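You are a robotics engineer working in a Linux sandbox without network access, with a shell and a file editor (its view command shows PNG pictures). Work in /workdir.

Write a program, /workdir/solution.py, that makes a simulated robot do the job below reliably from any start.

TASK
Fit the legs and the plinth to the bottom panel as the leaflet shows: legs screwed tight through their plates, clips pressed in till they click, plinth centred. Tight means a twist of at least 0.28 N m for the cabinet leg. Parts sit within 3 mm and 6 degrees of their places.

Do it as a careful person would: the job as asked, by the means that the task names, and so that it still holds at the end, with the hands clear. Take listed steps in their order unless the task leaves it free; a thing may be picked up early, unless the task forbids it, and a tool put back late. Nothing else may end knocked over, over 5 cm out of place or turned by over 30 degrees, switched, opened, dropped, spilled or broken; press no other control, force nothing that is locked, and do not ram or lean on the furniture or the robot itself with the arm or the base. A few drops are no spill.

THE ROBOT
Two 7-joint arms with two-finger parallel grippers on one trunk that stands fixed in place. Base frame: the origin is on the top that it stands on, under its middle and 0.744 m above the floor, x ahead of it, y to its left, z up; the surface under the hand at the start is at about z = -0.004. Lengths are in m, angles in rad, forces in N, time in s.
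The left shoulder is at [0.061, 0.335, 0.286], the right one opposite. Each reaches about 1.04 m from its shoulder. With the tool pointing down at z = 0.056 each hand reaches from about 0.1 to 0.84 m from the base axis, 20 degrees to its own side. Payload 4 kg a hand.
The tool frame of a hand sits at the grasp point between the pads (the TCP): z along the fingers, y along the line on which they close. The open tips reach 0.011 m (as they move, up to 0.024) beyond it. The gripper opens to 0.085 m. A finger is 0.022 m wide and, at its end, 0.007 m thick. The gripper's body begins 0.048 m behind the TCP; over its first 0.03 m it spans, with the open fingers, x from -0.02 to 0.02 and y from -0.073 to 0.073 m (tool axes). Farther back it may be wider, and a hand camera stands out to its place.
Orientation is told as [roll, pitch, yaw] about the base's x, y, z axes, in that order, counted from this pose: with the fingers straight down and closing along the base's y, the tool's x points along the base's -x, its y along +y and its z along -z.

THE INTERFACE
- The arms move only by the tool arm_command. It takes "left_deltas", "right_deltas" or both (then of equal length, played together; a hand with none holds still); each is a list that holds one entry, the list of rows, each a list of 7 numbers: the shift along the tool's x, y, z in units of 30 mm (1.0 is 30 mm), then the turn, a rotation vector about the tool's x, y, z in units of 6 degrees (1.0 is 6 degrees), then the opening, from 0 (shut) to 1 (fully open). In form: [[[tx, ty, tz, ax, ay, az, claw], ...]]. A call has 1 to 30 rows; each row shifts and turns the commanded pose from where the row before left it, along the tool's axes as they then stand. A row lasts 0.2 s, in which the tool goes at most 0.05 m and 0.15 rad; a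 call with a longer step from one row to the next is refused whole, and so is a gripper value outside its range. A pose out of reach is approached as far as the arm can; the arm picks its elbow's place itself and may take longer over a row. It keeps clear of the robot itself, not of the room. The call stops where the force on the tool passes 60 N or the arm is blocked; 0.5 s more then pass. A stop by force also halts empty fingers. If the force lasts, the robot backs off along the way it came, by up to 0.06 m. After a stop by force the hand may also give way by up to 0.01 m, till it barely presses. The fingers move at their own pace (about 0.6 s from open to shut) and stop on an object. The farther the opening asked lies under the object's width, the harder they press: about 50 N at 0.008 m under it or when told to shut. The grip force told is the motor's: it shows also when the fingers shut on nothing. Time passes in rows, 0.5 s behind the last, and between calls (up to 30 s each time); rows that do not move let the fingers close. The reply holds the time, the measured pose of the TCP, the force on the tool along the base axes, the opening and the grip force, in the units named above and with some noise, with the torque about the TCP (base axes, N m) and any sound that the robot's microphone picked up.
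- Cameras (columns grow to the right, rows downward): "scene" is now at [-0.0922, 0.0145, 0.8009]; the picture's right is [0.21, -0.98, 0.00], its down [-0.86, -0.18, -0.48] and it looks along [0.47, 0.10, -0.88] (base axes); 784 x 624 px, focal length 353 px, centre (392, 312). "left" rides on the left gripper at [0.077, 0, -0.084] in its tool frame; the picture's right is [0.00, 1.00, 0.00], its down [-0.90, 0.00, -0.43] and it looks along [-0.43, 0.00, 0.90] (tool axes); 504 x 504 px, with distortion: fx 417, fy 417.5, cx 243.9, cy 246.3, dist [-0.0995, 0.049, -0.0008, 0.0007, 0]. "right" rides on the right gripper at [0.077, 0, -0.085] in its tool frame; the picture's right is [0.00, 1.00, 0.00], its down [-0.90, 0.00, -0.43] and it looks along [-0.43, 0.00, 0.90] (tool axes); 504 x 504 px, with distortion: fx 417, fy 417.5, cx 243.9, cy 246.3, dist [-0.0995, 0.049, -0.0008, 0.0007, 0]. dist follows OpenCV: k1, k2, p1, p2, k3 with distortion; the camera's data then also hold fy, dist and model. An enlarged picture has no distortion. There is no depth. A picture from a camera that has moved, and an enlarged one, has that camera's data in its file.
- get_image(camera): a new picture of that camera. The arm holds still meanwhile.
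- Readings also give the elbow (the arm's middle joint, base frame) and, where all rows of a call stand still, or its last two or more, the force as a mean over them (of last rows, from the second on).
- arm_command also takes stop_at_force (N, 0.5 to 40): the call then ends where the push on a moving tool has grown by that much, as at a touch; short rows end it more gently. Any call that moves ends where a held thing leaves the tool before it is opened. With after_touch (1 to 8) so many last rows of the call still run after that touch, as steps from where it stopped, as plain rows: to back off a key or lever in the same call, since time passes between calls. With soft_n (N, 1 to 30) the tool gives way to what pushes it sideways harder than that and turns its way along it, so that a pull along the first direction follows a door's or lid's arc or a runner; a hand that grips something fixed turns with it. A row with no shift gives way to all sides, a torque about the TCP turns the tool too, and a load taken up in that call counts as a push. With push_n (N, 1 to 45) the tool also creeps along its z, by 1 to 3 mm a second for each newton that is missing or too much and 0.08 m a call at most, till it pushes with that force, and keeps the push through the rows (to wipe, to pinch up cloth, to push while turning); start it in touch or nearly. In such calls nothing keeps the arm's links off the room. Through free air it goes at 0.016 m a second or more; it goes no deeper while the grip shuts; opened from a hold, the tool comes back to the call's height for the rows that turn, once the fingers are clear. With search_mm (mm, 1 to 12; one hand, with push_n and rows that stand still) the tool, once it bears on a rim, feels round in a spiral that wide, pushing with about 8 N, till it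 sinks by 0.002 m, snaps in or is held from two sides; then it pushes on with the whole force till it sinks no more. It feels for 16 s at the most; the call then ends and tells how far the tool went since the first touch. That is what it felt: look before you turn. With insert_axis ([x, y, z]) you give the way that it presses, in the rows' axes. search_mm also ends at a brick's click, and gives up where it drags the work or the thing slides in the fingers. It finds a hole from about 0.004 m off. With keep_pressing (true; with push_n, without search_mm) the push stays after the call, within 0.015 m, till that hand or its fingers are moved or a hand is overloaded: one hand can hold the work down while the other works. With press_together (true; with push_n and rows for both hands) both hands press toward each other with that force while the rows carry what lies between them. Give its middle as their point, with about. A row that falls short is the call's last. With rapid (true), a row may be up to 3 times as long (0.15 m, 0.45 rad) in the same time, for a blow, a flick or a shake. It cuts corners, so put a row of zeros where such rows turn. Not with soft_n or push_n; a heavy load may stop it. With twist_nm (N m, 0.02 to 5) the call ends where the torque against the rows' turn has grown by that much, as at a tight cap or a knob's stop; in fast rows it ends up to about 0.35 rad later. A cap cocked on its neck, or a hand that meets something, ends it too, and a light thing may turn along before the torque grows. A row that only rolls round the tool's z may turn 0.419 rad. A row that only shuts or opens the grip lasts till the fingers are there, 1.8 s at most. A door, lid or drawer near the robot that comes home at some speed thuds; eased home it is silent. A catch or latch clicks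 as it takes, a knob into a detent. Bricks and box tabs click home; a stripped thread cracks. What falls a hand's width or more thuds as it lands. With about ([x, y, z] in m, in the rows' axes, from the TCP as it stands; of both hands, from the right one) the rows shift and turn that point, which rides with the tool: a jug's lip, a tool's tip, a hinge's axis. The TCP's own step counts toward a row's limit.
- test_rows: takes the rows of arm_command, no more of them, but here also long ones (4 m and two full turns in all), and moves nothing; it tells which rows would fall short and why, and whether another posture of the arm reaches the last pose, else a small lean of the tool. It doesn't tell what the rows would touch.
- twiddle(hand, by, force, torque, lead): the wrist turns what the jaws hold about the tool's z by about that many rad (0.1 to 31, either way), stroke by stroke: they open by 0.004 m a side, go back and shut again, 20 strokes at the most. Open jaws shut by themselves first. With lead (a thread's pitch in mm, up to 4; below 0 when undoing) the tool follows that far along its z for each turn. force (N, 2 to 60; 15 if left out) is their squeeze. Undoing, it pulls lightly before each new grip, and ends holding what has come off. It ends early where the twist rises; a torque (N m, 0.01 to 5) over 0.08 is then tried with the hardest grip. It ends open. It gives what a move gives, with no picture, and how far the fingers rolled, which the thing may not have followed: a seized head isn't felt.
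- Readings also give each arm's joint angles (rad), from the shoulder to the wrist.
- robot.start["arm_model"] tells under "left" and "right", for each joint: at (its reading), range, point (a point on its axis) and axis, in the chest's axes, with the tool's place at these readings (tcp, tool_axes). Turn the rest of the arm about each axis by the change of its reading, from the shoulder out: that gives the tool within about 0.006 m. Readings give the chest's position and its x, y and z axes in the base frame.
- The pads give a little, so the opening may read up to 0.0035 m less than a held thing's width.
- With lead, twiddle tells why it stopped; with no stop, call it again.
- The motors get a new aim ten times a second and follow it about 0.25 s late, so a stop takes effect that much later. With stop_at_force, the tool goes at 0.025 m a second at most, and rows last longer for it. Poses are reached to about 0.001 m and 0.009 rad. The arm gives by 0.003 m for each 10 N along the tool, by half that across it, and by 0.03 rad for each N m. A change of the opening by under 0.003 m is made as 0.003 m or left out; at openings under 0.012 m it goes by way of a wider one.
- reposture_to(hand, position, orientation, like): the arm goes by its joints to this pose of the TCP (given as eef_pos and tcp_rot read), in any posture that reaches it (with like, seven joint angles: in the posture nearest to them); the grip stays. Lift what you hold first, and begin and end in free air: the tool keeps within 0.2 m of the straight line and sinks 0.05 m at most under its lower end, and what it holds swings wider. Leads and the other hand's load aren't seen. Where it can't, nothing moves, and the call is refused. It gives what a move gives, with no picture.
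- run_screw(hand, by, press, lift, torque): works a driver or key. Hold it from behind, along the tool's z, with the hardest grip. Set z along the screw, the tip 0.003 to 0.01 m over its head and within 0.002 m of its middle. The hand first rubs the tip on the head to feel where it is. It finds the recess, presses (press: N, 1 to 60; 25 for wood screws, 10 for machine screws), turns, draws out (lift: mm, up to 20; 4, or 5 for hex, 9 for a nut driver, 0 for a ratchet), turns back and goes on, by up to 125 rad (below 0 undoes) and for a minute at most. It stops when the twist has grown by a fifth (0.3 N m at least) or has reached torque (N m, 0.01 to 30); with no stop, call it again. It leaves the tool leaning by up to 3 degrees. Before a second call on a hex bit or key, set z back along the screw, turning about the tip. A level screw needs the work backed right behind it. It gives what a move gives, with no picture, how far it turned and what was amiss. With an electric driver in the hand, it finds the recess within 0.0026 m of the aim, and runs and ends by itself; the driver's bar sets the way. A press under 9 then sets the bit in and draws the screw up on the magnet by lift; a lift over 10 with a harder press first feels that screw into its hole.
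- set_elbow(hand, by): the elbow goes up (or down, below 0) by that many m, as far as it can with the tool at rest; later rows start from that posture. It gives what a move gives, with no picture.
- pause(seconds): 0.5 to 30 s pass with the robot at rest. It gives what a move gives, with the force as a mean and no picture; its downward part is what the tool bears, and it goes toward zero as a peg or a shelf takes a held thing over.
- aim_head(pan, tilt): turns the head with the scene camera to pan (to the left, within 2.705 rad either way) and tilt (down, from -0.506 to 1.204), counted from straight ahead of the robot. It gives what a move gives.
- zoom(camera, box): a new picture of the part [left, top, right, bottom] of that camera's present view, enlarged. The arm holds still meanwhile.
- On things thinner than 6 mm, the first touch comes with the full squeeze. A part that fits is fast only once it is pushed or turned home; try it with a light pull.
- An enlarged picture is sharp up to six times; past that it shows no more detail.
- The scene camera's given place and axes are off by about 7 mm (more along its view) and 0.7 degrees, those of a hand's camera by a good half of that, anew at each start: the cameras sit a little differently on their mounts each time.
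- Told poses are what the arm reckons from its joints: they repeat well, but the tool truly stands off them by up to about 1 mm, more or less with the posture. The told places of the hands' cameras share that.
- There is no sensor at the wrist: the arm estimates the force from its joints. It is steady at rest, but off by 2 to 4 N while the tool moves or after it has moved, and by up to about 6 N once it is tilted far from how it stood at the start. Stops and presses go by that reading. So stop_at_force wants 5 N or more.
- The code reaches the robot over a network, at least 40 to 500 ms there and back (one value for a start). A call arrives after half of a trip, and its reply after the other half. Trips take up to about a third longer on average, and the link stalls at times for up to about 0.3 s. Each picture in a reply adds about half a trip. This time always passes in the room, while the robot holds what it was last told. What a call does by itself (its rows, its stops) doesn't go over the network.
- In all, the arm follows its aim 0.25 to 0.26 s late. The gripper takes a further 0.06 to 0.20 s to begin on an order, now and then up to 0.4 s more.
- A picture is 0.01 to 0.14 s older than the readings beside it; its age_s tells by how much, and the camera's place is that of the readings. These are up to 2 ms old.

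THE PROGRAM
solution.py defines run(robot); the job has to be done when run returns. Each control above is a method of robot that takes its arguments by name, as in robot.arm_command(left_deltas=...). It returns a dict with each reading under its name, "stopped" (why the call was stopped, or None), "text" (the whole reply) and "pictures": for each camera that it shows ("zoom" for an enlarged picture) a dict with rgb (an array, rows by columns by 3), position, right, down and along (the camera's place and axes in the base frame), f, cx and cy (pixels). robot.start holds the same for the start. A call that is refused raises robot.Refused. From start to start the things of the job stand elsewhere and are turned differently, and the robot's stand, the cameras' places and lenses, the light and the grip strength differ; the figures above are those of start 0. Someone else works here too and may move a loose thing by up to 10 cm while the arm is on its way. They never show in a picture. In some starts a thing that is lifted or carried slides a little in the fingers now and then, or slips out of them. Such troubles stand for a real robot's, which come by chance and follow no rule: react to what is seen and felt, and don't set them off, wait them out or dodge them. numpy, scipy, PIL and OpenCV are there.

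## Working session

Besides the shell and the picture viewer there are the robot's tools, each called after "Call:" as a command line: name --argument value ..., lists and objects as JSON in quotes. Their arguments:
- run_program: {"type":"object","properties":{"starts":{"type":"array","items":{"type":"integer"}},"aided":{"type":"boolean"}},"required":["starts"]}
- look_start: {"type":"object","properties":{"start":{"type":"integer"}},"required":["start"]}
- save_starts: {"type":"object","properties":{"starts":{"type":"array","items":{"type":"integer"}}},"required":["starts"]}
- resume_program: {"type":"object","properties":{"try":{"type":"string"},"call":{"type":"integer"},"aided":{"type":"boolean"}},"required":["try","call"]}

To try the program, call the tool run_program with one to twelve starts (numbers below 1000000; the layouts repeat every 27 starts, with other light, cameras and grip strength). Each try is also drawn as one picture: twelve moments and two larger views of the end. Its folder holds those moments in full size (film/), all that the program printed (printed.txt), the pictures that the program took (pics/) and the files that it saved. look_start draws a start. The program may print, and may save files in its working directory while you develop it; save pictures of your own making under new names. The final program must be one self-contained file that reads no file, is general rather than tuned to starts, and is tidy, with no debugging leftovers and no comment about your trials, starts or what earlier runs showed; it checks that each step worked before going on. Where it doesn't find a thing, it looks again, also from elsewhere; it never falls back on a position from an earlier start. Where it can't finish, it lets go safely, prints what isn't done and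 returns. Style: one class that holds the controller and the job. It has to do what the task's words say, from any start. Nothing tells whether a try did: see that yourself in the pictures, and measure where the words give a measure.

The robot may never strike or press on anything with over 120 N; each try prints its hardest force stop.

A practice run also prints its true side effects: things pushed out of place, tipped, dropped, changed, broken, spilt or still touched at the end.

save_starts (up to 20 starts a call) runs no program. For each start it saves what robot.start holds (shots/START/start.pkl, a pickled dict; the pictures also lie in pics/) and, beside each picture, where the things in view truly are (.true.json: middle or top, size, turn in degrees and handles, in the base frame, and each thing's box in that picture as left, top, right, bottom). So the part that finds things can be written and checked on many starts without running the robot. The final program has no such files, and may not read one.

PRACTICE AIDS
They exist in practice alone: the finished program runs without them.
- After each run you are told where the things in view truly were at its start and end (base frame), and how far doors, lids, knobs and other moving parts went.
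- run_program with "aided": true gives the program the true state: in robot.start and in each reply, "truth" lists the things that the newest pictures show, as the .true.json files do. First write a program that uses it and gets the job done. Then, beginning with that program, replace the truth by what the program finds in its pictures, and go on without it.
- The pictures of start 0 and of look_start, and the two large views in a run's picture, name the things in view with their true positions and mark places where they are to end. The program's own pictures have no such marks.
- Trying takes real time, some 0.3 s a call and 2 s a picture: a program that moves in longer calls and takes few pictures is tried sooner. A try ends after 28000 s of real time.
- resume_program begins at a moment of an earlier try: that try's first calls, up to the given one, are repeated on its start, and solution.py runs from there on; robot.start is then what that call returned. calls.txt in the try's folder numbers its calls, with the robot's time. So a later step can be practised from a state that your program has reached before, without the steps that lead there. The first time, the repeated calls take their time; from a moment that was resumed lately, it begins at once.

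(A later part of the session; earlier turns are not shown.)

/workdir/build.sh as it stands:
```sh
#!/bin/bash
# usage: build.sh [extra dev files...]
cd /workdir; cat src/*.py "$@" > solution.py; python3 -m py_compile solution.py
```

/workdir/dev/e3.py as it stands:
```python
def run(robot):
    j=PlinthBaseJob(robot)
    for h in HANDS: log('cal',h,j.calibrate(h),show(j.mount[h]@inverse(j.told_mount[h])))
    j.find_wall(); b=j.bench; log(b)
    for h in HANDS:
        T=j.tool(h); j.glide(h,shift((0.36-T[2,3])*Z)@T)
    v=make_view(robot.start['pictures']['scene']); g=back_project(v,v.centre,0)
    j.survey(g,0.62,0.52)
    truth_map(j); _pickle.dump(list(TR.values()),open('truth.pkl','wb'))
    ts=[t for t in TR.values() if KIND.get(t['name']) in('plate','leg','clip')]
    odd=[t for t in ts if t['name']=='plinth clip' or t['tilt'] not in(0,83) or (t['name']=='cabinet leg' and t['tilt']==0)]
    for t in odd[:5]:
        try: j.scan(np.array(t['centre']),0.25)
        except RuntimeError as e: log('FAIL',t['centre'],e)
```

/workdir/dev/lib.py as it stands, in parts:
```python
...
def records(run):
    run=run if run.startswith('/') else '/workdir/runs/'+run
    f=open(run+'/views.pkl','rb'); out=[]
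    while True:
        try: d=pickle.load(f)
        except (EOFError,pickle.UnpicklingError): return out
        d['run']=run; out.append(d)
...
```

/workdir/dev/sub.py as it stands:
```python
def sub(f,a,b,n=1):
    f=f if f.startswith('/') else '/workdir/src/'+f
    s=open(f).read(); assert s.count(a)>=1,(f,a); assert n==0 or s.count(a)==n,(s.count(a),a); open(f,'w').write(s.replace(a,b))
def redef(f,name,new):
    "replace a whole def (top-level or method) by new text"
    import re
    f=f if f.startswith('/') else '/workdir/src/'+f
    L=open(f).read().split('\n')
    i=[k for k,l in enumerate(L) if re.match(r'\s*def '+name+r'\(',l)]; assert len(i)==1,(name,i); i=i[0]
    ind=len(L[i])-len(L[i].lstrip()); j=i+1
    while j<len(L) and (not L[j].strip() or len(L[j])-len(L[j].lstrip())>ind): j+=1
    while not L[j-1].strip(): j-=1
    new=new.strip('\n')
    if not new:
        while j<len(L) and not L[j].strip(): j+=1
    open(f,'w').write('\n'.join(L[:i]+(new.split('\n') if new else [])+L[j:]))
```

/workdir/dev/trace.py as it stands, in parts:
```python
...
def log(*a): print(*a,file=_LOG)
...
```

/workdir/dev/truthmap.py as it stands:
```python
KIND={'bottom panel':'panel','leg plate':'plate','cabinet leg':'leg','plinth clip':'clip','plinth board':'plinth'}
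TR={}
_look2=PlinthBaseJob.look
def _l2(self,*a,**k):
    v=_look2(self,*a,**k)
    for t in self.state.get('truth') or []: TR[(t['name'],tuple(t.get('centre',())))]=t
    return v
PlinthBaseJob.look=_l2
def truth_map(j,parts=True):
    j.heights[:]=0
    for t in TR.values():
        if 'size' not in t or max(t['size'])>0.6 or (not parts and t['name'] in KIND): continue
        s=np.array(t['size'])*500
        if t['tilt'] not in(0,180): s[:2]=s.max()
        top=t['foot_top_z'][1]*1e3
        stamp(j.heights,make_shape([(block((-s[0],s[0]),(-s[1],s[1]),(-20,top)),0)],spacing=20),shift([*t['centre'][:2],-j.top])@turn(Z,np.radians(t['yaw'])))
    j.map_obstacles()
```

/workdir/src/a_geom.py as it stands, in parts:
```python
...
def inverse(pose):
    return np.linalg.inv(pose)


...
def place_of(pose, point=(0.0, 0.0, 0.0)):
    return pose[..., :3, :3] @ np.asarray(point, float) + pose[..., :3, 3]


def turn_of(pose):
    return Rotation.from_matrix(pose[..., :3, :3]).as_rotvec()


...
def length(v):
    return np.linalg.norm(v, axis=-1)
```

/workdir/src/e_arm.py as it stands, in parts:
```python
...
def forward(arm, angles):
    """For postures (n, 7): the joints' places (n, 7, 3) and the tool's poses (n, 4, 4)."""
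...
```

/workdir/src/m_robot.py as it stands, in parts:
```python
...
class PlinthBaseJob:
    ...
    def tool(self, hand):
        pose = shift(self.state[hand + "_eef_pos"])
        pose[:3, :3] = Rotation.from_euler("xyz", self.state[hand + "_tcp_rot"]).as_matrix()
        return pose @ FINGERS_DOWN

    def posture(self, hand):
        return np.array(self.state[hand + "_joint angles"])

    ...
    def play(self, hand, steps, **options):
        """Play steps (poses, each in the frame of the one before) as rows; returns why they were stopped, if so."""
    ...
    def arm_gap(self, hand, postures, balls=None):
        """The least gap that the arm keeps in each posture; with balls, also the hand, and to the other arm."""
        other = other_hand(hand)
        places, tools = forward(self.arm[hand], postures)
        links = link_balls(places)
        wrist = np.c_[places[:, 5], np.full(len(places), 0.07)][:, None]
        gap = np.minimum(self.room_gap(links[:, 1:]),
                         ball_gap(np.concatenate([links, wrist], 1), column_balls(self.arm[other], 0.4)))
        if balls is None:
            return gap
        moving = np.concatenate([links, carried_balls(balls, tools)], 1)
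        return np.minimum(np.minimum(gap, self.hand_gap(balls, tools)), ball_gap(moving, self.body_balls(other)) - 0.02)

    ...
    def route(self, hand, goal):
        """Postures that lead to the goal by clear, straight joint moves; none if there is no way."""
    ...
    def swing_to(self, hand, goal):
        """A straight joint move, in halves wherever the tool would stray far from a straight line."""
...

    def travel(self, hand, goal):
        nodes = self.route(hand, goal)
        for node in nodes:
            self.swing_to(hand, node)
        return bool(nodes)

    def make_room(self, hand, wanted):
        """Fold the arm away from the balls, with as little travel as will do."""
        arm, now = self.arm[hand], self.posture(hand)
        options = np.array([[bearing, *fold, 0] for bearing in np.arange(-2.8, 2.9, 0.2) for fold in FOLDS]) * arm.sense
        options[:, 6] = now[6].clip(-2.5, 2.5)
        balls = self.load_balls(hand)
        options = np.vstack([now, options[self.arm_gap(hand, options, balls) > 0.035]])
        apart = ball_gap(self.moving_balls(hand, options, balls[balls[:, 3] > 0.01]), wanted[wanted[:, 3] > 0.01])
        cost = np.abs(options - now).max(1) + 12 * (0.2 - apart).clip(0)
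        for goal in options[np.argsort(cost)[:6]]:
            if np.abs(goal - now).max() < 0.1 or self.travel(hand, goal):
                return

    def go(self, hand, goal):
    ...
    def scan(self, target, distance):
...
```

Call:
run_program --starts '[0,4,5,9,12,15,16,18,20,22,23,24]' --aided true

```text
start 0: the program ran to its end; ended at 87 s after 74 calls; force stops 0; side effects: none; picture: runs/011_start0/film.png
truly, at the start (base frame, m): bottom panel middle [0.432, 0.187, 0.004], turned -145.0 degrees; leg plate middle [0.628, 0.608, 0.01], turned 54.0 degrees; leg plate middle [0.432, 0.398, 0.01], turned 165.0 degrees; leg plate middle [0.891, 0.21, 0.01], turned -58.0 degrees; leg plate middle [0.564, 0.49, 0.01], turned 159.0 degrees; plinth board middle [0.577, 0.083, 0.04], turned -144.0 degrees; cabinet leg middle [0.325, -0.053, 0.013], turned 92.0 degrees; cabinet leg middle [0.102, -0.118, 0.013], turned 20.0 degrees; cabinet leg middle [0.024, 0.128, 0.013], turned -125.0 degrees; cabinet leg middle [0.175, 0.27, 0.013], turned 136.0 degrees; plinth clip middle [0.731, 0.118, 0.006], turned -7.0 degrees; plinth clip middle [0.55, 0.341, 0.009], turned -69.0 degrees; leaflet middle [0.381, -0.213, 0.129], turned -145.0 degrees; plate holder middle [0.687, 0.346, 0.003], turned -145.0 degrees; leg holder middle [0.186, 0.015, 0.016], turned -145.0 degrees; plinth rest middle [0.577, 0.083, 0.009], turned -144.0 degrees
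truly, at the end (base frame, m): bottom panel middle [0.432, 0.187, 0.004], turned -145.0 degrees; leg plate middle [0.628, 0.608, 0.01], turned 54.0 degrees; leg plate middle [0.432, 0.398, 0.01], turned 165.0 degrees; leg plate middle [0.891, 0.21, 0.01], turned -58.0 degrees; leg plate middle [0.564, 0.49, 0.01], turned 159.0 degrees; plinth board middle [0.577, 0.083, 0.04], turned -144.0 degrees; cabinet leg middle [0.325, -0.053, 0.013], turned 92.0 degrees; cabinet leg middle [0.102, -0.118, 0.013], turned 20.0 degrees; cabinet leg middle [0.024, 0.128, 0.013], turned -125.0 degrees; cabinet leg middle [0.175, 0.27, 0.013], turned 136.0 degrees; plinth clip middle [0.731, 0.118, 0.006], turned -7.0 degrees; plinth clip middle [0.55, 0.341, 0.009], turned -69.0 degrees; plate holder middle [0.687, 0.346, 0.003], turned -145.0 degrees; plinth rest middle [0.577, 0.083, 0.009], turned -144.0 degrees

start 4: the program ran to its end; ended at 85 s after 74 calls; force stops 0; side effects: none; picture: runs/011_start4/film.png
truly, at the start (base frame, m): bottom panel middle [0.317, 0.309, 0.008], turned -90.0 degrees; leg plate middle [0.652, 0.375, 0.014], turned -8.0 degrees; leg plate middle [0.632, 0.607, 0.014], turned -137.0 degrees; leg plate middle [0.161, 0.581, 0.014], turned 159.0 degrees; leg plate middle [0.279, 0.758, 0.014], turned 176.0 degrees; plinth board middle [0.482, 0.328, 0.044], turned -96.0 degrees; cabinet leg middle [0.388, 0.125, 0.022], turned -9.0 degrees; cabinet leg middle [0.458, 0.045, 0.017], turned -99.0 degrees; cabinet leg middle [0.106, 0.157, 0.016], turned 131.0 degrees; cabinet leg middle [0.157, 0.055, 0.017], turned -32.0 degrees; plinth clip middle [0.167, 0.461, 0.009], turned 85.0 degrees; plinth clip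 middle [0.374, 0.733, 0.009], turned 172.0 degrees; leg holder middle [0.326, 0.001, 0.02], turned -93.0 degrees; leaflet middle [0.626, 0.018, 0.132], turned -93.0 degrees; plate holder middle [0.368, 0.6, 0.007], turned -93.0 degrees; plinth rest middle [0.482, 0.328, 0.013], turned -96.0 degrees
truly, at the end (base frame, m): bottom panel middle [0.317, 0.309, 0.008], turned -90.0 degrees; leg plate middle [0.652, 0.375, 0.014], turned -8.0 degrees; leg plate middle [0.632, 0.607, 0.014], turned -137.0 degrees; leg plate middle [0.161, 0.581, 0.014], turned 159.0 degrees; leg plate middle [0.279, 0.758, 0.014], turned 176.0 degrees; plinth board middle [0.482, 0.328, 0.044], turned -96.0 degrees; cabinet leg middle [0.388, 0.125, 0.022], turned -9.0 degrees; cabinet leg middle [0.458, 0.045, 0.017], turned -99.0 degrees; cabinet leg middle [0.106, 0.157, 0.016], turned 131.0 degrees; cabinet leg middle [0.157, 0.055, 0.017], turned -32.0 degrees; plinth clip middle [0.167, 0.461, 0.009], turned 85.0 degrees; plinth clip middle [0.374, 0.733, 0.009], turned 172.0 degrees; plate holder middle [0.368, 0.6, 0.007], turned -93.0 degrees; door buffer middle [0.393, 1.019, 0.02], turned -93.0 degrees; door hinge middle [0.324, 1.023, 0.026], turned -93.0 degrees; hinge holder middle [0.278, 1.025, 0.008], turned -93.0 degrees

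start 5: the program ran to its end; ended at 77 s after 70 calls; force stops 0; side effects: none; picture: runs/011_start5/film.png
truly, at the start (base frame, m): bottom panel middle [0.228, 0.318, -0.001], turned -105.0 degrees; leg plate middle [0.596, 0.681, 0.005], turned -42.0 degrees; leg plate middle [0.551, 0.252, 0.005], turned -116.0 degrees; leg plate middle [0.574, 0.37, 0.005], turned 27.0 degrees; leg plate middle [0.618, 0.517, 0.005], turned -54.0 degrees; plinth board middle [0.398, 0.239, 0.035], turned -101.0 degrees; cabinet leg middle [0.306, -0.187, 0.007], turned -16.0 degrees; cabinet leg middle [0.037, 0.107, 0.007], turned 162.0 degrees; cabinet leg middle [0.396, 0.005, 0.007], turned -105.0 degrees; cabinet leg middle [0.175, -0.143, 0.007], turned 121.0 degrees; plinth clip middle [0.456, 0.7, 0.0], turned 58.0 degrees; leaflet middle [0.549, -0.035, 0.123], turned -104.0 degrees; leg holder middle [0.246, -0.01, 0.011], turned -104.0 degrees; plate holder middle [0.407, 0.568, -0.002], turned -104.0 degrees; plinth rest middle [0.398, 0.239, 0.004], turned -101.0 degrees
truly, at the end (base frame, m): bottom panel middle [0.228, 0.318, -0.001], turned -105.0 degrees; leg plate middle [0.596, 0.681, 0.005], turned -42.0 degrees; leg plate middle [0.551, 0.252, 0.005], turned -116.0 degrees; leg plate middle [0.574, 0.37, 0.005], turned 27.0 degrees; leg plate middle [0.618, 0.517, 0.005], turned -54.0 degrees; plinth board middle [0.398, 0.239, 0.035], turned -101.0 degrees; cabinet leg middle [0.306, -0.187, 0.007], turned -16.0 degrees; cabinet leg middle [0.037, 0.107, 0.007], turned 162.0 degrees; cabinet leg middle [0.396, 0.005, 0.007], turned -105.0 degrees; cabinet leg middle [0.175, -0.143, 0.007], turned 121.0 degrees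; plinth clip middle [0.456, 0.7, 0.0], turned 58.0 degrees; plinth clip middle [0.282, 0.616, 0.0], turned 102.0 degrees; plate holder middle [0.407, 0.568, -0.002], turned -104.0 degrees; plinth rest middle [0.398, 0.239, 0.004], turned -101.0 degrees; door hinge middle [0.361, 1.013, 0.017], turned -104.0 degrees; door hinge middle [0.448, 0.991, 0.017], turned -104.0 degrees

start 9: the program ran to its end; ended at 108 s after 86 calls; force stops 0; side effects: none; picture: runs/011_start9/film.png
truly, at the start (base frame, m): bottom panel middle [0.298, -0.099, 0.007], turned 90.0 degrees; leg plate middle [0.459, 0.153, 0.013], turned 176.0 degrees; leg plate middle [0.41, 0.342, 0.013], turned -176.0 degrees; leg plate middle [0.06, 0.194, 0.013], turned 49.0 degrees; leg plate middle [0.565, 0.168, 0.013], turned 55.0 degrees; plinth board middle [0.448, -0.049, 0.043], turned -89.0 degrees; cabinet leg middle [0.256, -0.529, 0.016], turned -127.0 degrees; cabinet leg middle [0.196, -0.367, 0.054], turned 115.0 degrees; cabinet leg middle [0.441, -0.435, 0.016], turned 58.0 degrees; cabinet leg middle [0.411, -0.353, 0.016], turned 172.0 degrees; plinth clip middle [0.144, 0.062, 0.008], turned -172.0 degrees; plinth clip middle [0.113, -0.114, 0.008], turned -103.0 degrees; leg holder middle [0.277, -0.384, 0.019], turned -91.0 degrees; plinth rest middle [0.448, -0.049, 0.012], turned -89.0 degrees; leaflet middle [0.602, -0.353, 0.131], turned -87.0 degrees; bush plate middle [0.331, -0.724, 0.005], turned -87.0 degrees
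truly, at the end (base frame, m): bottom panel middle [0.298, -0.099, 0.007], turned 90.0 degrees; leg plate middle [0.459, 0.153, 0.013], turned 176.0 degrees; leg plate middle [0.41, 0.342, 0.013], turned -176.0 degrees; leg plate middle [0.06, 0.194, 0.013], turned 49.0 degrees; leg plate middle [0.565, 0.168, 0.013], turned 55.0 degrees; plinth board middle [0.448, -0.049, 0.043], turned -89.0 degrees; cabinet leg middle [0.256, -0.529, 0.016], turned -127.0 degrees; cabinet leg middle [0.196, -0.367, 0.054], turned 115.0 degrees; cabinet leg middle [0.441, -0.435, 0.016], turned 58.0 degrees; cabinet leg middle [0.411, -0.353, 0.016], turned 172.0 degrees; plinth clip middle [0.144, 0.062, 0.008], turned -172.0 degrees; plinth clip middle [0.113, -0.114, 0.008], turned -103.0 degrees; leg holder middle [0.277, -0.384, 0.019], turned -91.0 degrees; plinth rest middle [0.448, -0.049, 0.012], turned -89.0 degrees; plate holder middle [0.295, 0.201, 0.006], turned -87.0 degrees; door hinge middle [0.119, 0.612, 0.025], turned -87.0 degrees

start 12: the program ran to its end; ended at 96 s after 74 calls; force stops 0; side effects: none; picture: runs/011_start12/film.png
truly, at the start (base frame, m): bottom panel middle [0.306, -0.105, -0.001], turned -91.0 degrees; leg plate middle [0.218, 0.363, 0.005], turned 15.0 degrees; leg plate middle [0.119, 0.041, 0.005], turned 48.0 degrees; leg plate middle [0.318, 0.308, 0.007], turned -74.0 degrees; leg plate middle [0.539, 0.101, 0.005], turned 74.0 degrees; plinth board middle [0.461, -0.054, 0.035], turned -88.0 degrees; cabinet leg middle [0.442, -0.291, 0.008], turned -10.0 degrees; cabinet leg middle [0.225, -0.567, 0.008], turned -91.0 degrees; cabinet leg middle [0.342, -0.564, 0.008], turned 166.0 degrees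; cabinet leg middle [0.206, -0.485, 0.008], turned 107.0 degrees; plinth clip middle [0.09, 0.199, 0.0], turned 18.0 degrees; plinth clip middle [0.236, 0.143, 0.013], turned -88.0 degrees; leaflet middle [0.6, -0.383, 0.124], turned -90.0 degrees; plinth rest middle [0.461, -0.054, 0.004], turned -88.0 degrees; leg holder middle [0.323, -0.412, 0.011], turned -84.0 degrees; plate holder middle [0.305, 0.18, -0.002], turned -88.0 degrees
truly, at the end (base frame, m): bottom panel middle [0.306, -0.105, -0.001], turned -91.0 degrees; leg plate middle [0.218, 0.363, 0.005], turned 15.0 degrees; leg plate middle [0.119, 0.041, 0.005], turned 48.0 degrees; leg plate middle [0.318, 0.308, 0.007], turned -74.0 degrees; leg plate middle [0.539, 0.101, 0.005], turned 74.0 degrees; plinth board middle [0.461, -0.054, 0.035], turned -88.0 degrees; cabinet leg middle [0.442, -0.291, 0.008], turned -10.0 degrees; cabinet leg middle [0.225, -0.567, 0.008], turned -91.0 degrees; cabinet leg middle [0.342, -0.564, 0.008], turned 166.0 degrees; cabinet leg middle [0.206, -0.485, 0.008], turned 107.0 degrees; plinth clip middle [0.09, 0.199, 0.0], turned 18.0 degrees; plinth clip middle [0.236, 0.143, 0.013], turned -88.0 degrees; plate holder middle [0.305, 0.18, -0.002], turned -88.0 degrees; plinth rest middle [0.461, -0.054, 0.004], turned -88.0 degrees; leaflet middle [0.6, -0.383, 0.124], turned -90.0 degrees

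start 15: the program ran to its end; ended at 96 s after 84 calls; force stops 0; side effects: none; picture: runs/011_start15/film.png
truly, at the start (base frame, m): bottom panel middle [0.274, 0.092, 0.002], turned -86.0 degrees; leg plate middle [0.527, 0.436, 0.008], turned 17.0 degrees; leg plate middle [0.406, 0.407, 0.008], turned -137.0 degrees; leg plate middle [0.553, 0.238, 0.008], turned 89.0 degrees; leg plate middle [0.085, 0.056, 0.008], turned -173.0 degrees; plinth board middle [0.421, 0.143, 0.038], turned -85.0 degrees; cabinet leg middle [0.318, -0.361, 0.011], turned -18.0 degrees; cabinet leg middle [0.05, -0.155, 0.011], turned -149.0 degrees; cabinet leg middle [0.402, -0.066, 0.015], turned 173.0 degrees; cabinet leg middle [0.37, -0.097, 0.011], turned 77.0 degrees; leaflet middle [0.594, -0.154, 0.127], turned -85.0 degrees; leg holder middle [0.298, -0.207, 0.014], turned -85.0 degrees; plinth rest middle [0.421, 0.143, 0.007], turned -85.0 degrees; plate holder middle [0.266, 0.392, 0.001], turned -85.0 degrees
truly, at the end (base frame, m): bottom panel middle [0.274, 0.092, 0.002], turned -86.0 degrees; leg plate middle [0.527, 0.436, 0.008], turned 17.0 degrees; leg plate middle [0.406, 0.407, 0.008], turned -137.0 degrees; leg plate middle [0.553, 0.238, 0.008], turned 89.0 degrees; leg plate middle [0.085, 0.056, 0.008], turned -173.0 degrees; plinth board middle [0.421, 0.143, 0.038], turned -85.0 degrees; cabinet leg middle [0.318, -0.361, 0.011], turned -18.0 degrees; cabinet leg middle [0.05, -0.155, 0.011], turned -149.0 degrees; cabinet leg middle [0.402, -0.066, 0.015], turned 173.0 degrees; cabinet leg middle [0.37, -0.097, 0.011], turned 77.0 degrees; plinth clip middle [0.079, 0.538, 0.004], turned -13.0 degrees; plinth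 clip middle [0.087, 0.459, 0.004], turned 21.0 degrees; plate holder middle [0.266, 0.392, 0.001], turned -85.0 degrees; leg holder middle [0.298, -0.207, 0.014], turned -85.0 degrees; leaflet middle [0.594, -0.154, 0.127], turned -85.0 degrees; plinth rest middle [0.421, 0.143, 0.007], turned -85.0 degrees

start 16: the program ran to its end; ended at 77 s after 73 calls; force stops 0; side effects: none; picture: runs/011_start16/film.png
truly, at the start (base frame, m): bottom panel middle [0.293, -0.108, 0.007], turned -107.0 degrees; leg plate middle [0.513, 0.186, 0.013], turned -91.0 degrees; leg plate middle [0.249, 0.148, 0.013], turned -118.0 degrees; leg plate middle [0.388, 0.357, 0.013], turned -168.0 degrees; leg plate middle [0.376, 0.138, 0.019], turned -101.0 degrees; plinth board middle [0.445, -0.228, 0.043], turned -111.0 degrees; cabinet leg middle [0.32, -0.611, 0.016], turned -5.0 degrees; cabinet leg middle [0.027, -0.499, 0.016], turned -152.0 degrees; cabinet leg middle [0.345, -0.448, 0.016], turned -175.0 degrees; cabinet leg middle [0.287, -0.317, 0.016], turned 122.0 degrees; plinth clip middle [0.186, 0.212, 0.008], turned -6.0 degrees; plinth clip middle [0.256, 0.299, 0.008], turned 33.0 degrees; leaflet middle [0.554, -0.442, 0.131], turned -101.0 degrees; plinth rest middle [0.445, -0.228, 0.012], turned -111.0 degrees; plate holder middle [0.383, 0.172, 0.006], turned -101.0 degrees; leg holder middle [0.239, -0.4, 0.074], turned 77.0 degrees
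truly, at the end (base frame, m): bottom panel middle [0.293, -0.108, 0.007], turned -107.0 degrees; leg plate middle [0.513, 0.186, 0.013], turned -91.0 degrees; leg plate middle [0.249, 0.148, 0.013], turned -118.0 degrees; leg plate middle [0.388, 0.357, 0.013], turned -168.0 degrees; leg plate middle [0.376, 0.138, 0.019], turned -101.0 degrees; plinth board middle [0.445, -0.228, 0.043], turned -111.0 degrees; cabinet leg middle [0.32, -0.611, 0.016], turned -5.0 degrees; cabinet leg middle [0.027, -0.499, 0.016], turned -152.0 degrees; cabinet leg middle [0.345, -0.448, 0.016], turned -175.0 degrees; cabinet leg middle [0.287, -0.317, 0.016], turned 122.0 degrees; plinth clip middle [0.186, 0.212, 0.008], turned -6.0 degrees; plinth clip middle [0.256, 0.299, 0.008], turned 33.0 degrees; plate holder middle [0.383, 0.172, 0.006], turned -101.0 degrees; door hinge middle [0.4, 0.596, 0.025], turned -101.0 degrees; hinge holder middle [0.354, 0.605, 0.007], turned -101.0 degrees; door buffer middle [0.467, 0.583, 0.019], turned -101.0 degrees

start 18: the program ran to its end; ended at 107 s after 86 calls; force stops 0; side effects: none; picture: runs/011_start18/film.png
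truly, at the start (base frame, m): bottom panel middle [0.305, -0.15, 0.001], turned 87.0 degrees; leg plate middle [0.547, 0.121, 0.007], turned -23.0 degrees; leg plate middle [0.198, 0.122, 0.009], turned 73.0 degrees; leg plate middle [0.436, 0.313, 0.008], turned 132.0 degrees; leg plate middle [0.148, 0.24, 0.007], turned -166.0 degrees; plinth board middle [0.47, -0.071, 0.037], turned -93.0 degrees; cabinet leg middle [0.461, -0.285, 0.017], turned 173.0 degrees; cabinet leg middle [0.43, -0.382, 0.01], turned -139.0 degrees; cabinet leg middle [0.344, -0.556, 0.01], turned -83.0 degrees; cabinet leg middle [0.033, -0.203, 0.01], turned 176.0 degrees; plinth clip middle [0.41, 0.063, 0.003], turned 176.0 degrees; plinth clip middle [0.346, 0.367, 0.003], turned -108.0 degrees; leaflet middle [0.59, -0.385, 0.126], turned -92.0 degrees; leg holder middle [0.29, -0.403, 0.068], turned 88.0 degrees; plinth rest middle [0.47, -0.071, 0.006], turned -93.0 degrees; plate holder middle [0.328, 0.196, 0.0], turned -92.0 degrees
truly, at the end (base frame, m): bottom panel middle [0.305, -0.15, 0.001], turned 87.0 degrees; leg plate middle [0.547, 0.121, 0.007], turned -23.0 degrees; leg plate middle [0.198, 0.122, 0.009], turned 73.0 degrees; leg plate middle [0.436, 0.313, 0.008], turned 132.0 degrees; leg plate middle [0.148, 0.24, 0.007], turned -166.0 degrees; plinth board middle [0.47, -0.071, 0.037], turned -93.0 degrees; cabinet leg middle [0.461, -0.285, 0.017], turned 173.0 degrees; cabinet leg middle [0.43, -0.382, 0.01], turned -139.0 degrees; cabinet leg middle [0.344, -0.556, 0.01], turned -83.0 degrees; cabinet leg middle [0.033, -0.203, 0.01], turned 176.0 degrees; plinth clip middle [0.41, 0.063, 0.003], turned 176.0 degrees; plinth clip middle [0.346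, 0.367, 0.003], turned -108.0 degrees; plate holder middle [0.328, 0.196, 0.0], turned -92.0 degrees; door buffer middle [0.349, 0.615, 0.014], turned -92.0 degrees; door hinge middle [0.28, 0.618, 0.02], turned -92.0 degrees; hinge holder middle [0.234, 0.62, 0.002], turned -92.0 degrees

start 20: the program ran to its end; ended at 79 s after 61 calls; force stops 0; side effects: none; picture: runs/011_start20/film.png
truly, at the start (base frame, m): bottom panel middle [0.237, 0.57, -0.002], turned 39.0 degrees; leg plate middle [0.272, 1.059, 0.004], turned 17.0 degrees; leg plate middle [0.592, 0.84, 0.004], turned 65.0 degrees; leg plate middle [0.177, 0.805, 0.004], turned -13.0 degrees; plinth board middle [0.503, 0.617, 0.034], turned -91.0 degrees; cabinet leg middle [0.404, 0.08, 0.007], turned -129.0 degrees; cabinet leg middle [0.472, 0.374, 0.007], turned -100.0 degrees; cabinet leg middle [0.455, 0.275, 0.007], turned 140.0 degrees; cabinet leg middle [0.175, 0.238, 0.007], turned -138.0 degrees; plinth clip middle [0.126, 0.943, 0.0], turned 123.0 degrees; plinth clip middle [0.371, 1.015, 0.0], turned 137.0 degrees; bush plate middle [0.3, -0.043, -0.004], turned -93.0 degrees; jig fence middle [0.382, -0.103, -0.003], turned -93.0 degrees; plinth rest middle [0.503, 0.617, 0.003], turned -91.0 degrees; leg holder middle [0.32, 0.281, 0.01], turned -93.0 degrees; side stop middle [0.228, -0.169, -0.002], turned -93.0 degrees
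truly, at the end (base frame, m): bottom panel middle [0.237, 0.57, -0.002], turned 39.0 degrees; leg plate middle [0.272, 1.059, 0.004], turned 17.0 degrees; leg plate middle [0.592, 0.84, 0.004], turned 65.0 degrees; leg plate middle [0.177, 0.805, 0.004], turned -13.0 degrees; leg plate middle [0.368, 0.845, 0.01], turned -93.0 degrees; plinth board middle [0.503, 0.617, 0.034], turned -91.0 degrees; cabinet leg middle [0.404, 0.08, 0.007], turned -129.0 degrees; cabinet leg middle [0.472, 0.374, 0.007], turned -100.0 degrees; cabinet leg middle [0.455, 0.275, 0.007], turned 140.0 degrees; cabinet leg middle [0.175, 0.238, 0.007], turned -138.0 degrees; plinth clip middle [0.126, 0.943, 0.0], turned 123.0 degrees; plinth clip middle [0.371, 1.015, 0.0], turned 137.0 degrees; plate holder middle [0.37, 0.879, -0.003], turned -93.0 degrees; door hinge middle [0.332, 1.302, 0.017], turned -93.0 degrees; hinge holder middle [0.285, 1.305, -0.001], turned -93.0 degrees; door hinge middle [0.242, 1.308, 0.017], turned -93.0 degrees

start 22: the program ran to its end; ended at 105 s after 68 calls; force stops 0; side effects: none; picture: runs/011_start22/film.png
truly, at the start (base frame, m): bottom panel middle [0.403, 0.395, 0.007], turned -103.0 degrees; leg plate middle [0.693, 0.72, 0.013], turned -45.0 degrees; leg plate middle [0.314, 0.8, 0.013], turned 81.0 degrees; plinth board middle [0.561, 0.386, 0.043], turned -106.0 degrees; cabinet leg middle [0.466, 0.131, 0.016], turned -110.0 degrees; cabinet leg middle [0.457, 0.02, 0.016], turned -37.0 degrees; cabinet leg middle [0.168, 0.175, 0.047], turned -20.0 degrees; cabinet leg middle [0.22, 0.375, 0.016], turned -120.0 degrees; plinth clip middle [0.271, 0.558, 0.008], turned 39.0 degrees; plinth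 clip middle [0.724, 0.462, 0.008], turned 70.0 degrees; leg holder middle [0.333, 0.103, 0.019], turned -103.0 degrees; plinth rest middle [0.561, 0.386, 0.012], turned -106.0 degrees; plate holder middle [0.486, 0.684, 0.006], turned -103.0 degrees; leaflet middle [0.631, 0.064, 0.131], turned -103.0 degrees; bush plate middle [0.258, -0.213, 0.005], turned -103.0 degrees; jig fence middle [0.328, -0.286, 0.006], turned -103.0 degrees
truly, at the end (base frame, m): bottom panel middle [0.403, 0.395, 0.007], turned -103.0 degrees; leg plate middle [0.577, 0.85, 0.013], turned 136.0 degrees; leg plate middle [0.693, 0.72, 0.013], turned -45.0 degrees; leg plate middle [0.314, 0.8, 0.013], turned 81.0 degrees; leg plate middle [0.227, 0.658, 0.013], turned 172.0 degrees; plinth board middle [0.561, 0.386, 0.043], turned -106.0 degrees; cabinet leg middle [0.466, 0.131, 0.016], turned -110.0 degrees; cabinet leg middle [0.457, 0.02, 0.016], turned -37.0 degrees; cabinet leg middle [0.168, 0.175, 0.047], turned -20.0 degrees; cabinet leg middle [0.22, 0.375, 0.016], turned -120.0 degrees; plinth clip middle [0.271, 0.558, 0.008], turned 39.0 degrees; plinth clip middle [0.724, 0.462, 0.008], turned 70.0 degrees; plinth rest middle [0.561, 0.386, 0.012], turned -106.0 degrees; plate holder middle [0.486, 0.684, 0.006], turned -103.0 degrees; bush plate middle [0.258, -0.213, 0.005], turned -103.0 degrees; jig fence middle [0.328, -0.286, 0.006], turned -103.0 degrees

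start 23: the program ran to its end; ended at 112 s after 76 calls; force stops 0; side effects: none; picture: runs/011_start23/film.png
truly, at the start (base frame, m): 
truly, at the end (base frame, m):

start 24: the program ran to its end; ended at 76 s after 69 calls; force stops 0; side effects: none; picture: runs/011_start24/film.png
truly, at the start (base frame, m): bottom panel middle [0.285, 0.305, 0.0], turned -84.0 degrees; leg plate middle [0.508, 0.679, 0.006], turned 125.0 degrees; leg plate middle [0.542, 0.362, 0.006], turned 28.0 degrees; leg plate middle [0.072, 0.601, 0.006], turned 150.0 degrees; leg plate middle [0.52, 0.5, 0.006], turned -64.0 degrees; plinth board middle [0.449, 0.299, 0.036], turned -91.0 degrees; cabinet leg middle [0.059, 0.185, 0.009], turned 128.0 degrees; cabinet leg middle [0.323, -0.147, 0.009], turned 97.0 degrees; cabinet leg middle [0.446, 0.061, 0.009], turned -4.0 degrees; cabinet leg middle [0.088, 0.056, 0.009], turned -171.0 degrees; plinth clip middle [0.494, 0.573, 0.001], turned -91.0 degrees; plate holder middle [0.308, 0.594, -0.001], turned -89.0 degrees; leg holder middle [0.3, -0.006, 0.012], turned -89.0 degrees; leaflet middle [0.598, 0.028, 0.124], turned -89.0 degrees; plinth rest middle [0.449, 0.299, 0.005], turned -91.0 degrees
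truly, at the end (base frame, m): bottom panel middle [0.285, 0.305, 0.0], turned -84.0 degrees; leg plate middle [0.508, 0.679, 0.006], turned 125.0 degrees; leg plate middle [0.542, 0.362, 0.006], turned 28.0 degrees; leg plate middle [0.072, 0.601, 0.006], turned 150.0 degrees; leg plate middle [0.52, 0.5, 0.006], turned -64.0 degrees; plinth board middle [0.449, 0.299, 0.036], turned -91.0 degrees; cabinet leg middle [0.059, 0.185, 0.009], turned 128.0 degrees; cabinet leg middle [0.323, -0.147, 0.009], turned 97.0 degrees; cabinet leg middle [0.446, 0.061, 0.009], turned -4.0 degrees; cabinet leg middle [0.088, 0.056, 0.009], turned -171.0 degrees; plinth clip middle [0.312, 0.75, 0.001], turned 117.0 degrees; plinth clip middle [0.494, 0.573, 0.001], turned -91.0 degrees; plate holder middle [0.308, 0.594, -0.001], turned -89.0 degrees; door buffer middle [0.308, 1.014, 0.012], turned -89.0 degrees; door hinge middle [0.239, 1.013, 0.018], turned -89.0 degrees; hinge holder middle [0.193, 1.013, 0.0], turned -89.0 degrees
```

```bash
cd /workdir; grep -E "FAIL|REFUSED|STOP" runs/011_start*/trace.txt | cut -c1-220; grep -h "^cal" runs/011*/trace.txt | awk '{printf "%.2f ",$3}'; echo; for r in runs/011*; do echo $r $(grep -c "> scan.*0.52" $r/trace.txt) $(grep "#" $r/trace.txt | tail -1 | cut -c1-40); done; grep reposture runs/011_start*/trace.txt | sed 's/:.*dq/ dq/' | awk '$5>0.3'
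```

```text
runs/011_start23/trace.txt:FAIL scan no clear way for the left arm
runs/011_start23/trace.txt:FAIL scan no clear way for the left arm
0.59 0.70 0.62 0.67 0.62 0.58 0.64 0.62 0.66 0.66 0.67 0.65 0.63 0.67 0.66 0.57 0.52 0.57 0.52 0.61 0.55 0.66 0.55 0.57 
runs/011_start0 6 #73 t=86.9(+1.2) real 66(+0.6) arm_co
runs/011_start12 6 #73 t=95.8(+1.6) real 67(+0.7) arm_co
runs/011_start15 8 #83 t=96.1(+1.2) real 73(+0.6) arm_co
runs/011_start16 5 #72 t=76.2(+1.3) real 60(+0.6) arm_co
runs/011_start18 6 #85 t=106.8(+1.4) real 75(+0.6) arm_c
runs/011_start20 5 #60 t=78.0(+1.8) real 58(+0.7) arm_co
runs/011_start22 5 #67 t=104.2(+2.3) real 71(+0.9) arm_c
runs/011_start23 8 #75 t=111.0(+2.0) real 78(+0.8) arm_c
runs/011_start24 6 #68 t=75.5(+1.4) real 59(+0.7) arm_co
runs/011_start4 6 #73 t=84.3(+1.3) real 62(+0.6) arm_co
runs/011_start5 6 #69 t=76.9(+1.3) real 60(+0.6) arm_co
runs/011_start9 8 #85 t=107.9(+1.4) real 77(+0.6) arm_c
runs/011_start0/trace.txt dq 0.72 off 0.75 q [ 1.16 -0.71 -0.68  1.32 -0.36  1.49  1.39]  {'the right upper arm leant on something, up to 23 N': ''}
```

```bash
cd /workdir
grep -E "reposture|> " runs/011_start0/trace.txt | sed 's/F \[.*w 0.08[0-9]* [0-9.]*//' | cut -c1-200 | head -24;  grep -E "reposture|> |FAIL" runs/011_start23/trace.txt | sed 's/F \[.*w 0.08[0-9]* [0-9.]*//' | cut -c1-200 | grep -B4 FAIL; grep namespace runs/011_start23/trace.txt
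```

```text
> scan [0.334 0.115 0.03 ] 0.52
> make_room right 
   #19 t=15.9(+2.0) real 15(+1.1) reposture r p [0.3306, -0.2146, 0.3861]  dq 0.44 off 0.04 q [ 0.44 -0.15  0.04  1.75  0.    1.4   2.35]  
   #20 t=20.0(+4.1) real 18(+2.1) reposture l p [0.2933, 0.095, 0.4416]  dq 1.13 off 0.04 q [ 1.09  0.02 -0.04  1.47  0.37  1.68 -1.62]  
> scan [0.727 0.294 0.03 ] 0.52
   #26 t=25.4(+2.5) real 22(+1.2) reposture l p [0.6299, 0.2158, 0.4252]  dq 0.50 off 0.02 q [ 0.46  0.42  0.02  1.1   0.49  1.36 -0.99]  
> scan [-0.099 -0.093  0.03 ] 0.52
   #32 t=31.2(+2.6) real 27(+1.4) reposture r p [0.024, -0.0926, 0.4353]  dq 0.63 off 0.05 q [ 1.02 -0.1  -0.04  1.7  -0.5   1.82  2.02]  
> scan [ 0.14  -0.353  0.03 ] 0.52
> make_room right 
   #38 t=37.0(+3.3) real 33(+1.6) reposture r p [-0.2332, -0.1657, 0.611]  dq 0.72 off 0.75 q [ 1.16 -0.71 -0.68  1.32 -0.36  1.49  1.39]  {'the right upper arm leant on something, up to 23 N': ''}
   #39 t=40.4(+3.4) real 35(+2.1) reposture r p [-0.4414, -0.1664, 0.5536]  dq 1.00 off 0.01 q [ 0.4  -0.6  -1.68  0.68 -0.41  1.76  1.63]  {'the right upper arm leant on something, up to 27 N': ''}
   #40 t=43.6(+3.2) real 37(+1.7) reposture r p [-0.4505, -0.1713, 0.6633]  dq 1.00 off 0.15 q [-0.32 -0.49 -2.53  0.06 -0.59  2.03  1.88]  
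   #41 t=47.9(+4.3) real 39(+2.6) reposture r p [-0.3223, -0.2916, 0.8426]  dq 1.38 off 0.07 q [ 1.02 -0.2  -1.37  0.28 -0.38  1.79  1.93]  
   #42 t=52.0(+4.1) real 41(+2.2) reposture r p [-0.3539, -0.104, 0.7947]  dq 1.41 off 0.20 q [ 2.28  0.09 -0.27  0.53 -0.17  1.53  2.  ]  
   #43 t=54.0(+2.0) real 43(+1.2) reposture r p [-0.4673, -0.1444, 0.4966]  dq 0.52 off 0.06 q [ 2.77  0.45 -0.06  0.7   0.03  1.69  1.86]  
   #44 t=58.1(+4.1) real 45(+2.2) reposture l p [0.1778, -0.2561, 0.4306]  dq 1.03 off 0.05 q [ 1.32  0.37 -0.05  1.11 -0.02  1.22 -0.34]  
> scan [-0.067  0.081  0.03 ] 0.52
   #50 t=64.3(+3.8) real 49(+1.8) reposture l p [0.0169, 0.1255, 0.433]  dq 1.03 off 0.05 q [ 1.39 -0.53 -0.01  1.89 -0.25  1.45  0.12]  
> scan [0.508 0.568 0.03 ] 0.52
   #56 t=70.7(+3.3) real 54(+1.6) reposture l p [0.3778, 0.1468, 0.4422]  dq 0.79 off 0.09 q [ 0.68 -0.01  0.11  1.46  0.05  1.51 -0.55]  
   #57 t=73.8(+3.1) real 56(+1.8) reposture l p [0.5052, 0.5235, 0.442]  dq 0.86 off 0.02 q [-0.17  0.35  0.02  1.06  0.35  1.66 -1.32]  
> scan [0.731 0.118 0.006] 0.25
   #63 t=79.7(+3.3) real 61(+1.5) reposture l p [0.6907, 0.0968, 0.1483]  dq 0.80 off 0.02 q [ 0.51  0.87  0.02  1.1   0.35  1.02 -1.18]  
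> scan [0.71  0.312 0.03 ] 0.52
   #26 t=36.9(+3.6) real 27(+1.6) reposture l p [0.6209, 0.2319, 0.4312]  dq 0.62 off 0.01 q [ 0.43  0.38  0.01  1.13  0.48  1.35 -0.98]  
> scan [ 0.081 -0.272  0.03 ] 0.52
> make_room right 
FAIL scan no clear way for the left arm
--
   #52 t=79.2(+3.1) real 57(+1.9) reposture l p [0.5863, 0.0287, 0.4397]  dq 0.72 off 0.02 q [ 0.52  0.43 -0.02  0.97  0.04  1.34 -0.58]  
> scan [ 0.055 -0.411  0.03 ] 0.52
> make_room right 
   #58 t=85.9(+2.4) real 62(+1.0) reposture r p [0.1088, -0.0379, 0.3868]  dq 0.23 off 0.03 q [ 1.37 -0.15 -0.03  1.75 -0.    1.4   1.8 ]  
FAIL scan no clear way for the left arm
namespace(way=array([ 0.5664, -0.8241,  0.    ]), along=array([0.8241, 0.5664, 0.    ]), front=np.float64(-0.2989999999999998), back=np.float64(0.5050000000000009))
```

```bash
cd /workdir && python3 - <<'E'
exec(open('dev/sub.py').read())
sub('m_robot.py','''    def travel(self, hand, goal):
        nodes = self.route(hand, goal)
        for node in nodes:
            self.swing_to(hand, node)
''','''    def travel(self, hand, goal):
        """Follow a route by rows where the wrist stays bent and clear of its limits, else by the joints."""
        arm, nodes = self.arm[hand], self.route(hand, goal)
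        for node in nodes:
            way = np.linspace(self.posture(hand), node, 21)
            if np.abs(way[:, 5]).min() > 0.3 and np.minimum(way - arm.low, arm.high - way)[2:].min() > 0.1:
                poses = forward(arm, way)[1]
                steps = inverse(poses[:-1]) @ poses[1:]
                count = 20 * max(length(place_of(steps)).max() / 0.042, length(turn_of(steps)).max() / 0.135)
                poses = forward(arm, np.linspace(way[0], node, int(count) + 2))[1]
                poses[0] = self.tool(hand)
                stopped = self.play(hand, inverse(poses[:-1]) @ poses[1:])
                if stopped:
                    raise RuntimeError(stopped)
                log('   rows dq %.2f off'%np.abs(way[0]-node).max(), np.round(self.posture(hand)-node,2), np.round(node,2))
            if np.abs(self.posture(hand) - node).max() > 0.2 or length(
                    place_of(self.tool(hand)) - place_of(forward(arm, node[None])[1][0])) > 0.008:
                self.swing_to(hand, node)
''')
sub('m_robot.py',"wrist = np.c_[places[:, 5], np.full(len(places), 0.07)][:, None]","wrist = np.c_[places[:, 5], np.full(len(places), 0.13)][:, None]")
E
./build.sh dev/trace.py dev/truthmap.py dev/e3.py
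```

```text
(no output)
```

Call:
run_program --starts '[23,2,14]' --aided true

```text
start 23: the program ran to its end; ended at 154 s after 95 calls; force stops 0; side effects: none; picture: runs/012_start23/film.png
truly, at the start (base frame, m): 
truly, at the end (base frame, m):

start 2: the program ran to its end; ended at 73 s after 77 calls; force stops 0; side effects: none; picture: runs/012_start2/film.png
truly, at the start (base frame, m): bottom panel middle [0.259, -0.166, 0.008], turned 71.0 degrees; leg plate middle [0.21, 0.286, 0.014], turned 20.0 degrees; leg plate middle [0.396, 0.139, 0.02], turned -81.0 degrees; leg plate middle [0.139, 0.06, 0.014], turned 176.0 degrees; leg plate middle [0.565, -0.025, 0.014], turned -1.0 degrees; plinth board middle [0.49, -0.116, 0.044], turned -75.0 degrees; cabinet leg middle [0.523, -0.327, 0.016], turned 29.0 degrees; cabinet leg middle [0.19, -0.448, 0.016], turned -4.0 degrees; cabinet leg middle [0.293, -0.552, 0.016], turned 134.0 degrees; cabinet leg middle [0.496, -0.525, 0.016], turned -30.0 degrees; plinth clip middle [0.508, 0.267, 0.009], turned -69.0 degrees; plinth clip middle [0.502, 0.104, 0.009], turned -32.0 degrees; plinth rest middle [0.49, -0.116, 0.013], turned -75.0 degrees; bush plate middle [0.448, -0.754, 0.006], turned -81.0 degrees; leg holder middle [0.396, -0.433, 0.02], turned -81.0 degrees; jig fence middle [0.54, -0.795, 0.007], turned -81.0 degrees
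truly, at the end (base frame, m): bottom panel middle [0.259, -0.166, 0.008], turned 71.0 degrees; leg plate middle [0.21, 0.286, 0.014], turned 20.0 degrees; leg plate middle [0.396, 0.139, 0.02], turned -81.0 degrees; leg plate middle [0.139, 0.06, 0.014], turned 176.0 degrees; leg plate middle [0.565, -0.025, 0.014], turned -1.0 degrees; plinth board middle [0.49, -0.116, 0.044], turned -75.0 degrees; cabinet leg middle [0.523, -0.327, 0.016], turned 29.0 degrees; cabinet leg middle [0.19, -0.448, 0.016], turned -4.0 degrees; cabinet leg middle [0.293, -0.552, 0.016], turned 134.0 degrees; plinth clip middle [0.508, 0.267, 0.009], turned -69.0 degrees; plinth clip middle [0.502, 0.104, 0.009], turned -32.0 degrees; plate holder middle [0.316, 0.161, 0.007], turned -81.0 degrees; plinth rest middle [0.49, -0.116, 0.013], turned -75.0 degrees; leaflet middle [0.686, -0.357, 0.132], turned -81.0 degrees

start 14: the program ran to its end; ended at 98 s after 73 calls; force stops 0; side effects: none; picture: runs/012_start14/film.png
truly, at the start (base frame, m): bottom panel middle [0.35, 0.353, 0.0], turned -47.0 degrees; leg plate middle [0.739, 0.625, 0.006], turned 25.0 degrees; leg plate middle [0.584, 0.695, 0.006], turned 43.0 degrees; leg plate middle [0.68, 0.508, 0.012], turned -135.0 degrees; leg plate middle [0.639, 0.124, 0.006], turned 170.0 degrees; plinth board middle [0.551, 0.19, 0.036], turned -135.0 degrees; cabinet leg middle [0.372, 0.093, 0.009], turned -27.0 degrees; cabinet leg middle [0.133, 0.186, 0.009], turned -69.0 degrees; cabinet leg middle [0.213, 0.274, 0.009], turned 0.0 degrees; cabinet leg middle [0.349, 0.025, 0.009], turned -1.0 degrees; plinth clip middle [0.827, 0.515, 0.002], turned 11.0 degrees; plinth clip middle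 [0.592, 0.319, 0.002], turned -45.0 degrees; leaflet middle [0.437, -0.126, 0.125], turned -136.0 degrees; leg holder middle [0.204, 0.057, 0.012], turned -135.0 degrees; plate holder middle [0.64, 0.469, -0.001], turned -135.0 degrees; plinth rest middle [0.551, 0.19, 0.005], turned -135.0 degrees
truly, at the end (base frame, m): bottom panel middle [0.35, 0.353, 0.0], turned -47.0 degrees; leg plate middle [0.739, 0.625, 0.006], turned 25.0 degrees; leg plate middle [0.584, 0.695, 0.006], turned 43.0 degrees; leg plate middle [0.68, 0.508, 0.012], turned -135.0 degrees; leg plate middle [0.639, 0.124, 0.006], turned 170.0 degrees; plinth board middle [0.551, 0.19, 0.036], turned -135.0 degrees; cabinet leg middle [0.372, 0.093, 0.009], turned -27.0 degrees; cabinet leg middle [0.133, 0.186, 0.009], turned -69.0 degrees; cabinet leg middle [0.213, 0.274, 0.009], turned 0.0 degrees; cabinet leg middle [0.349, 0.025, 0.009], turned -1.0 degrees; plinth clip middle [0.827, 0.515, 0.002], turned 11.0 degrees; plinth clip middle [0.592, 0.319, 0.002], turned -45.0 degrees; plinth rest middle [0.551, 0.19, 0.005], turned -135.0 degrees; plate holder middle [0.64, 0.469, -0.001], turned -135.0 degrees
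```

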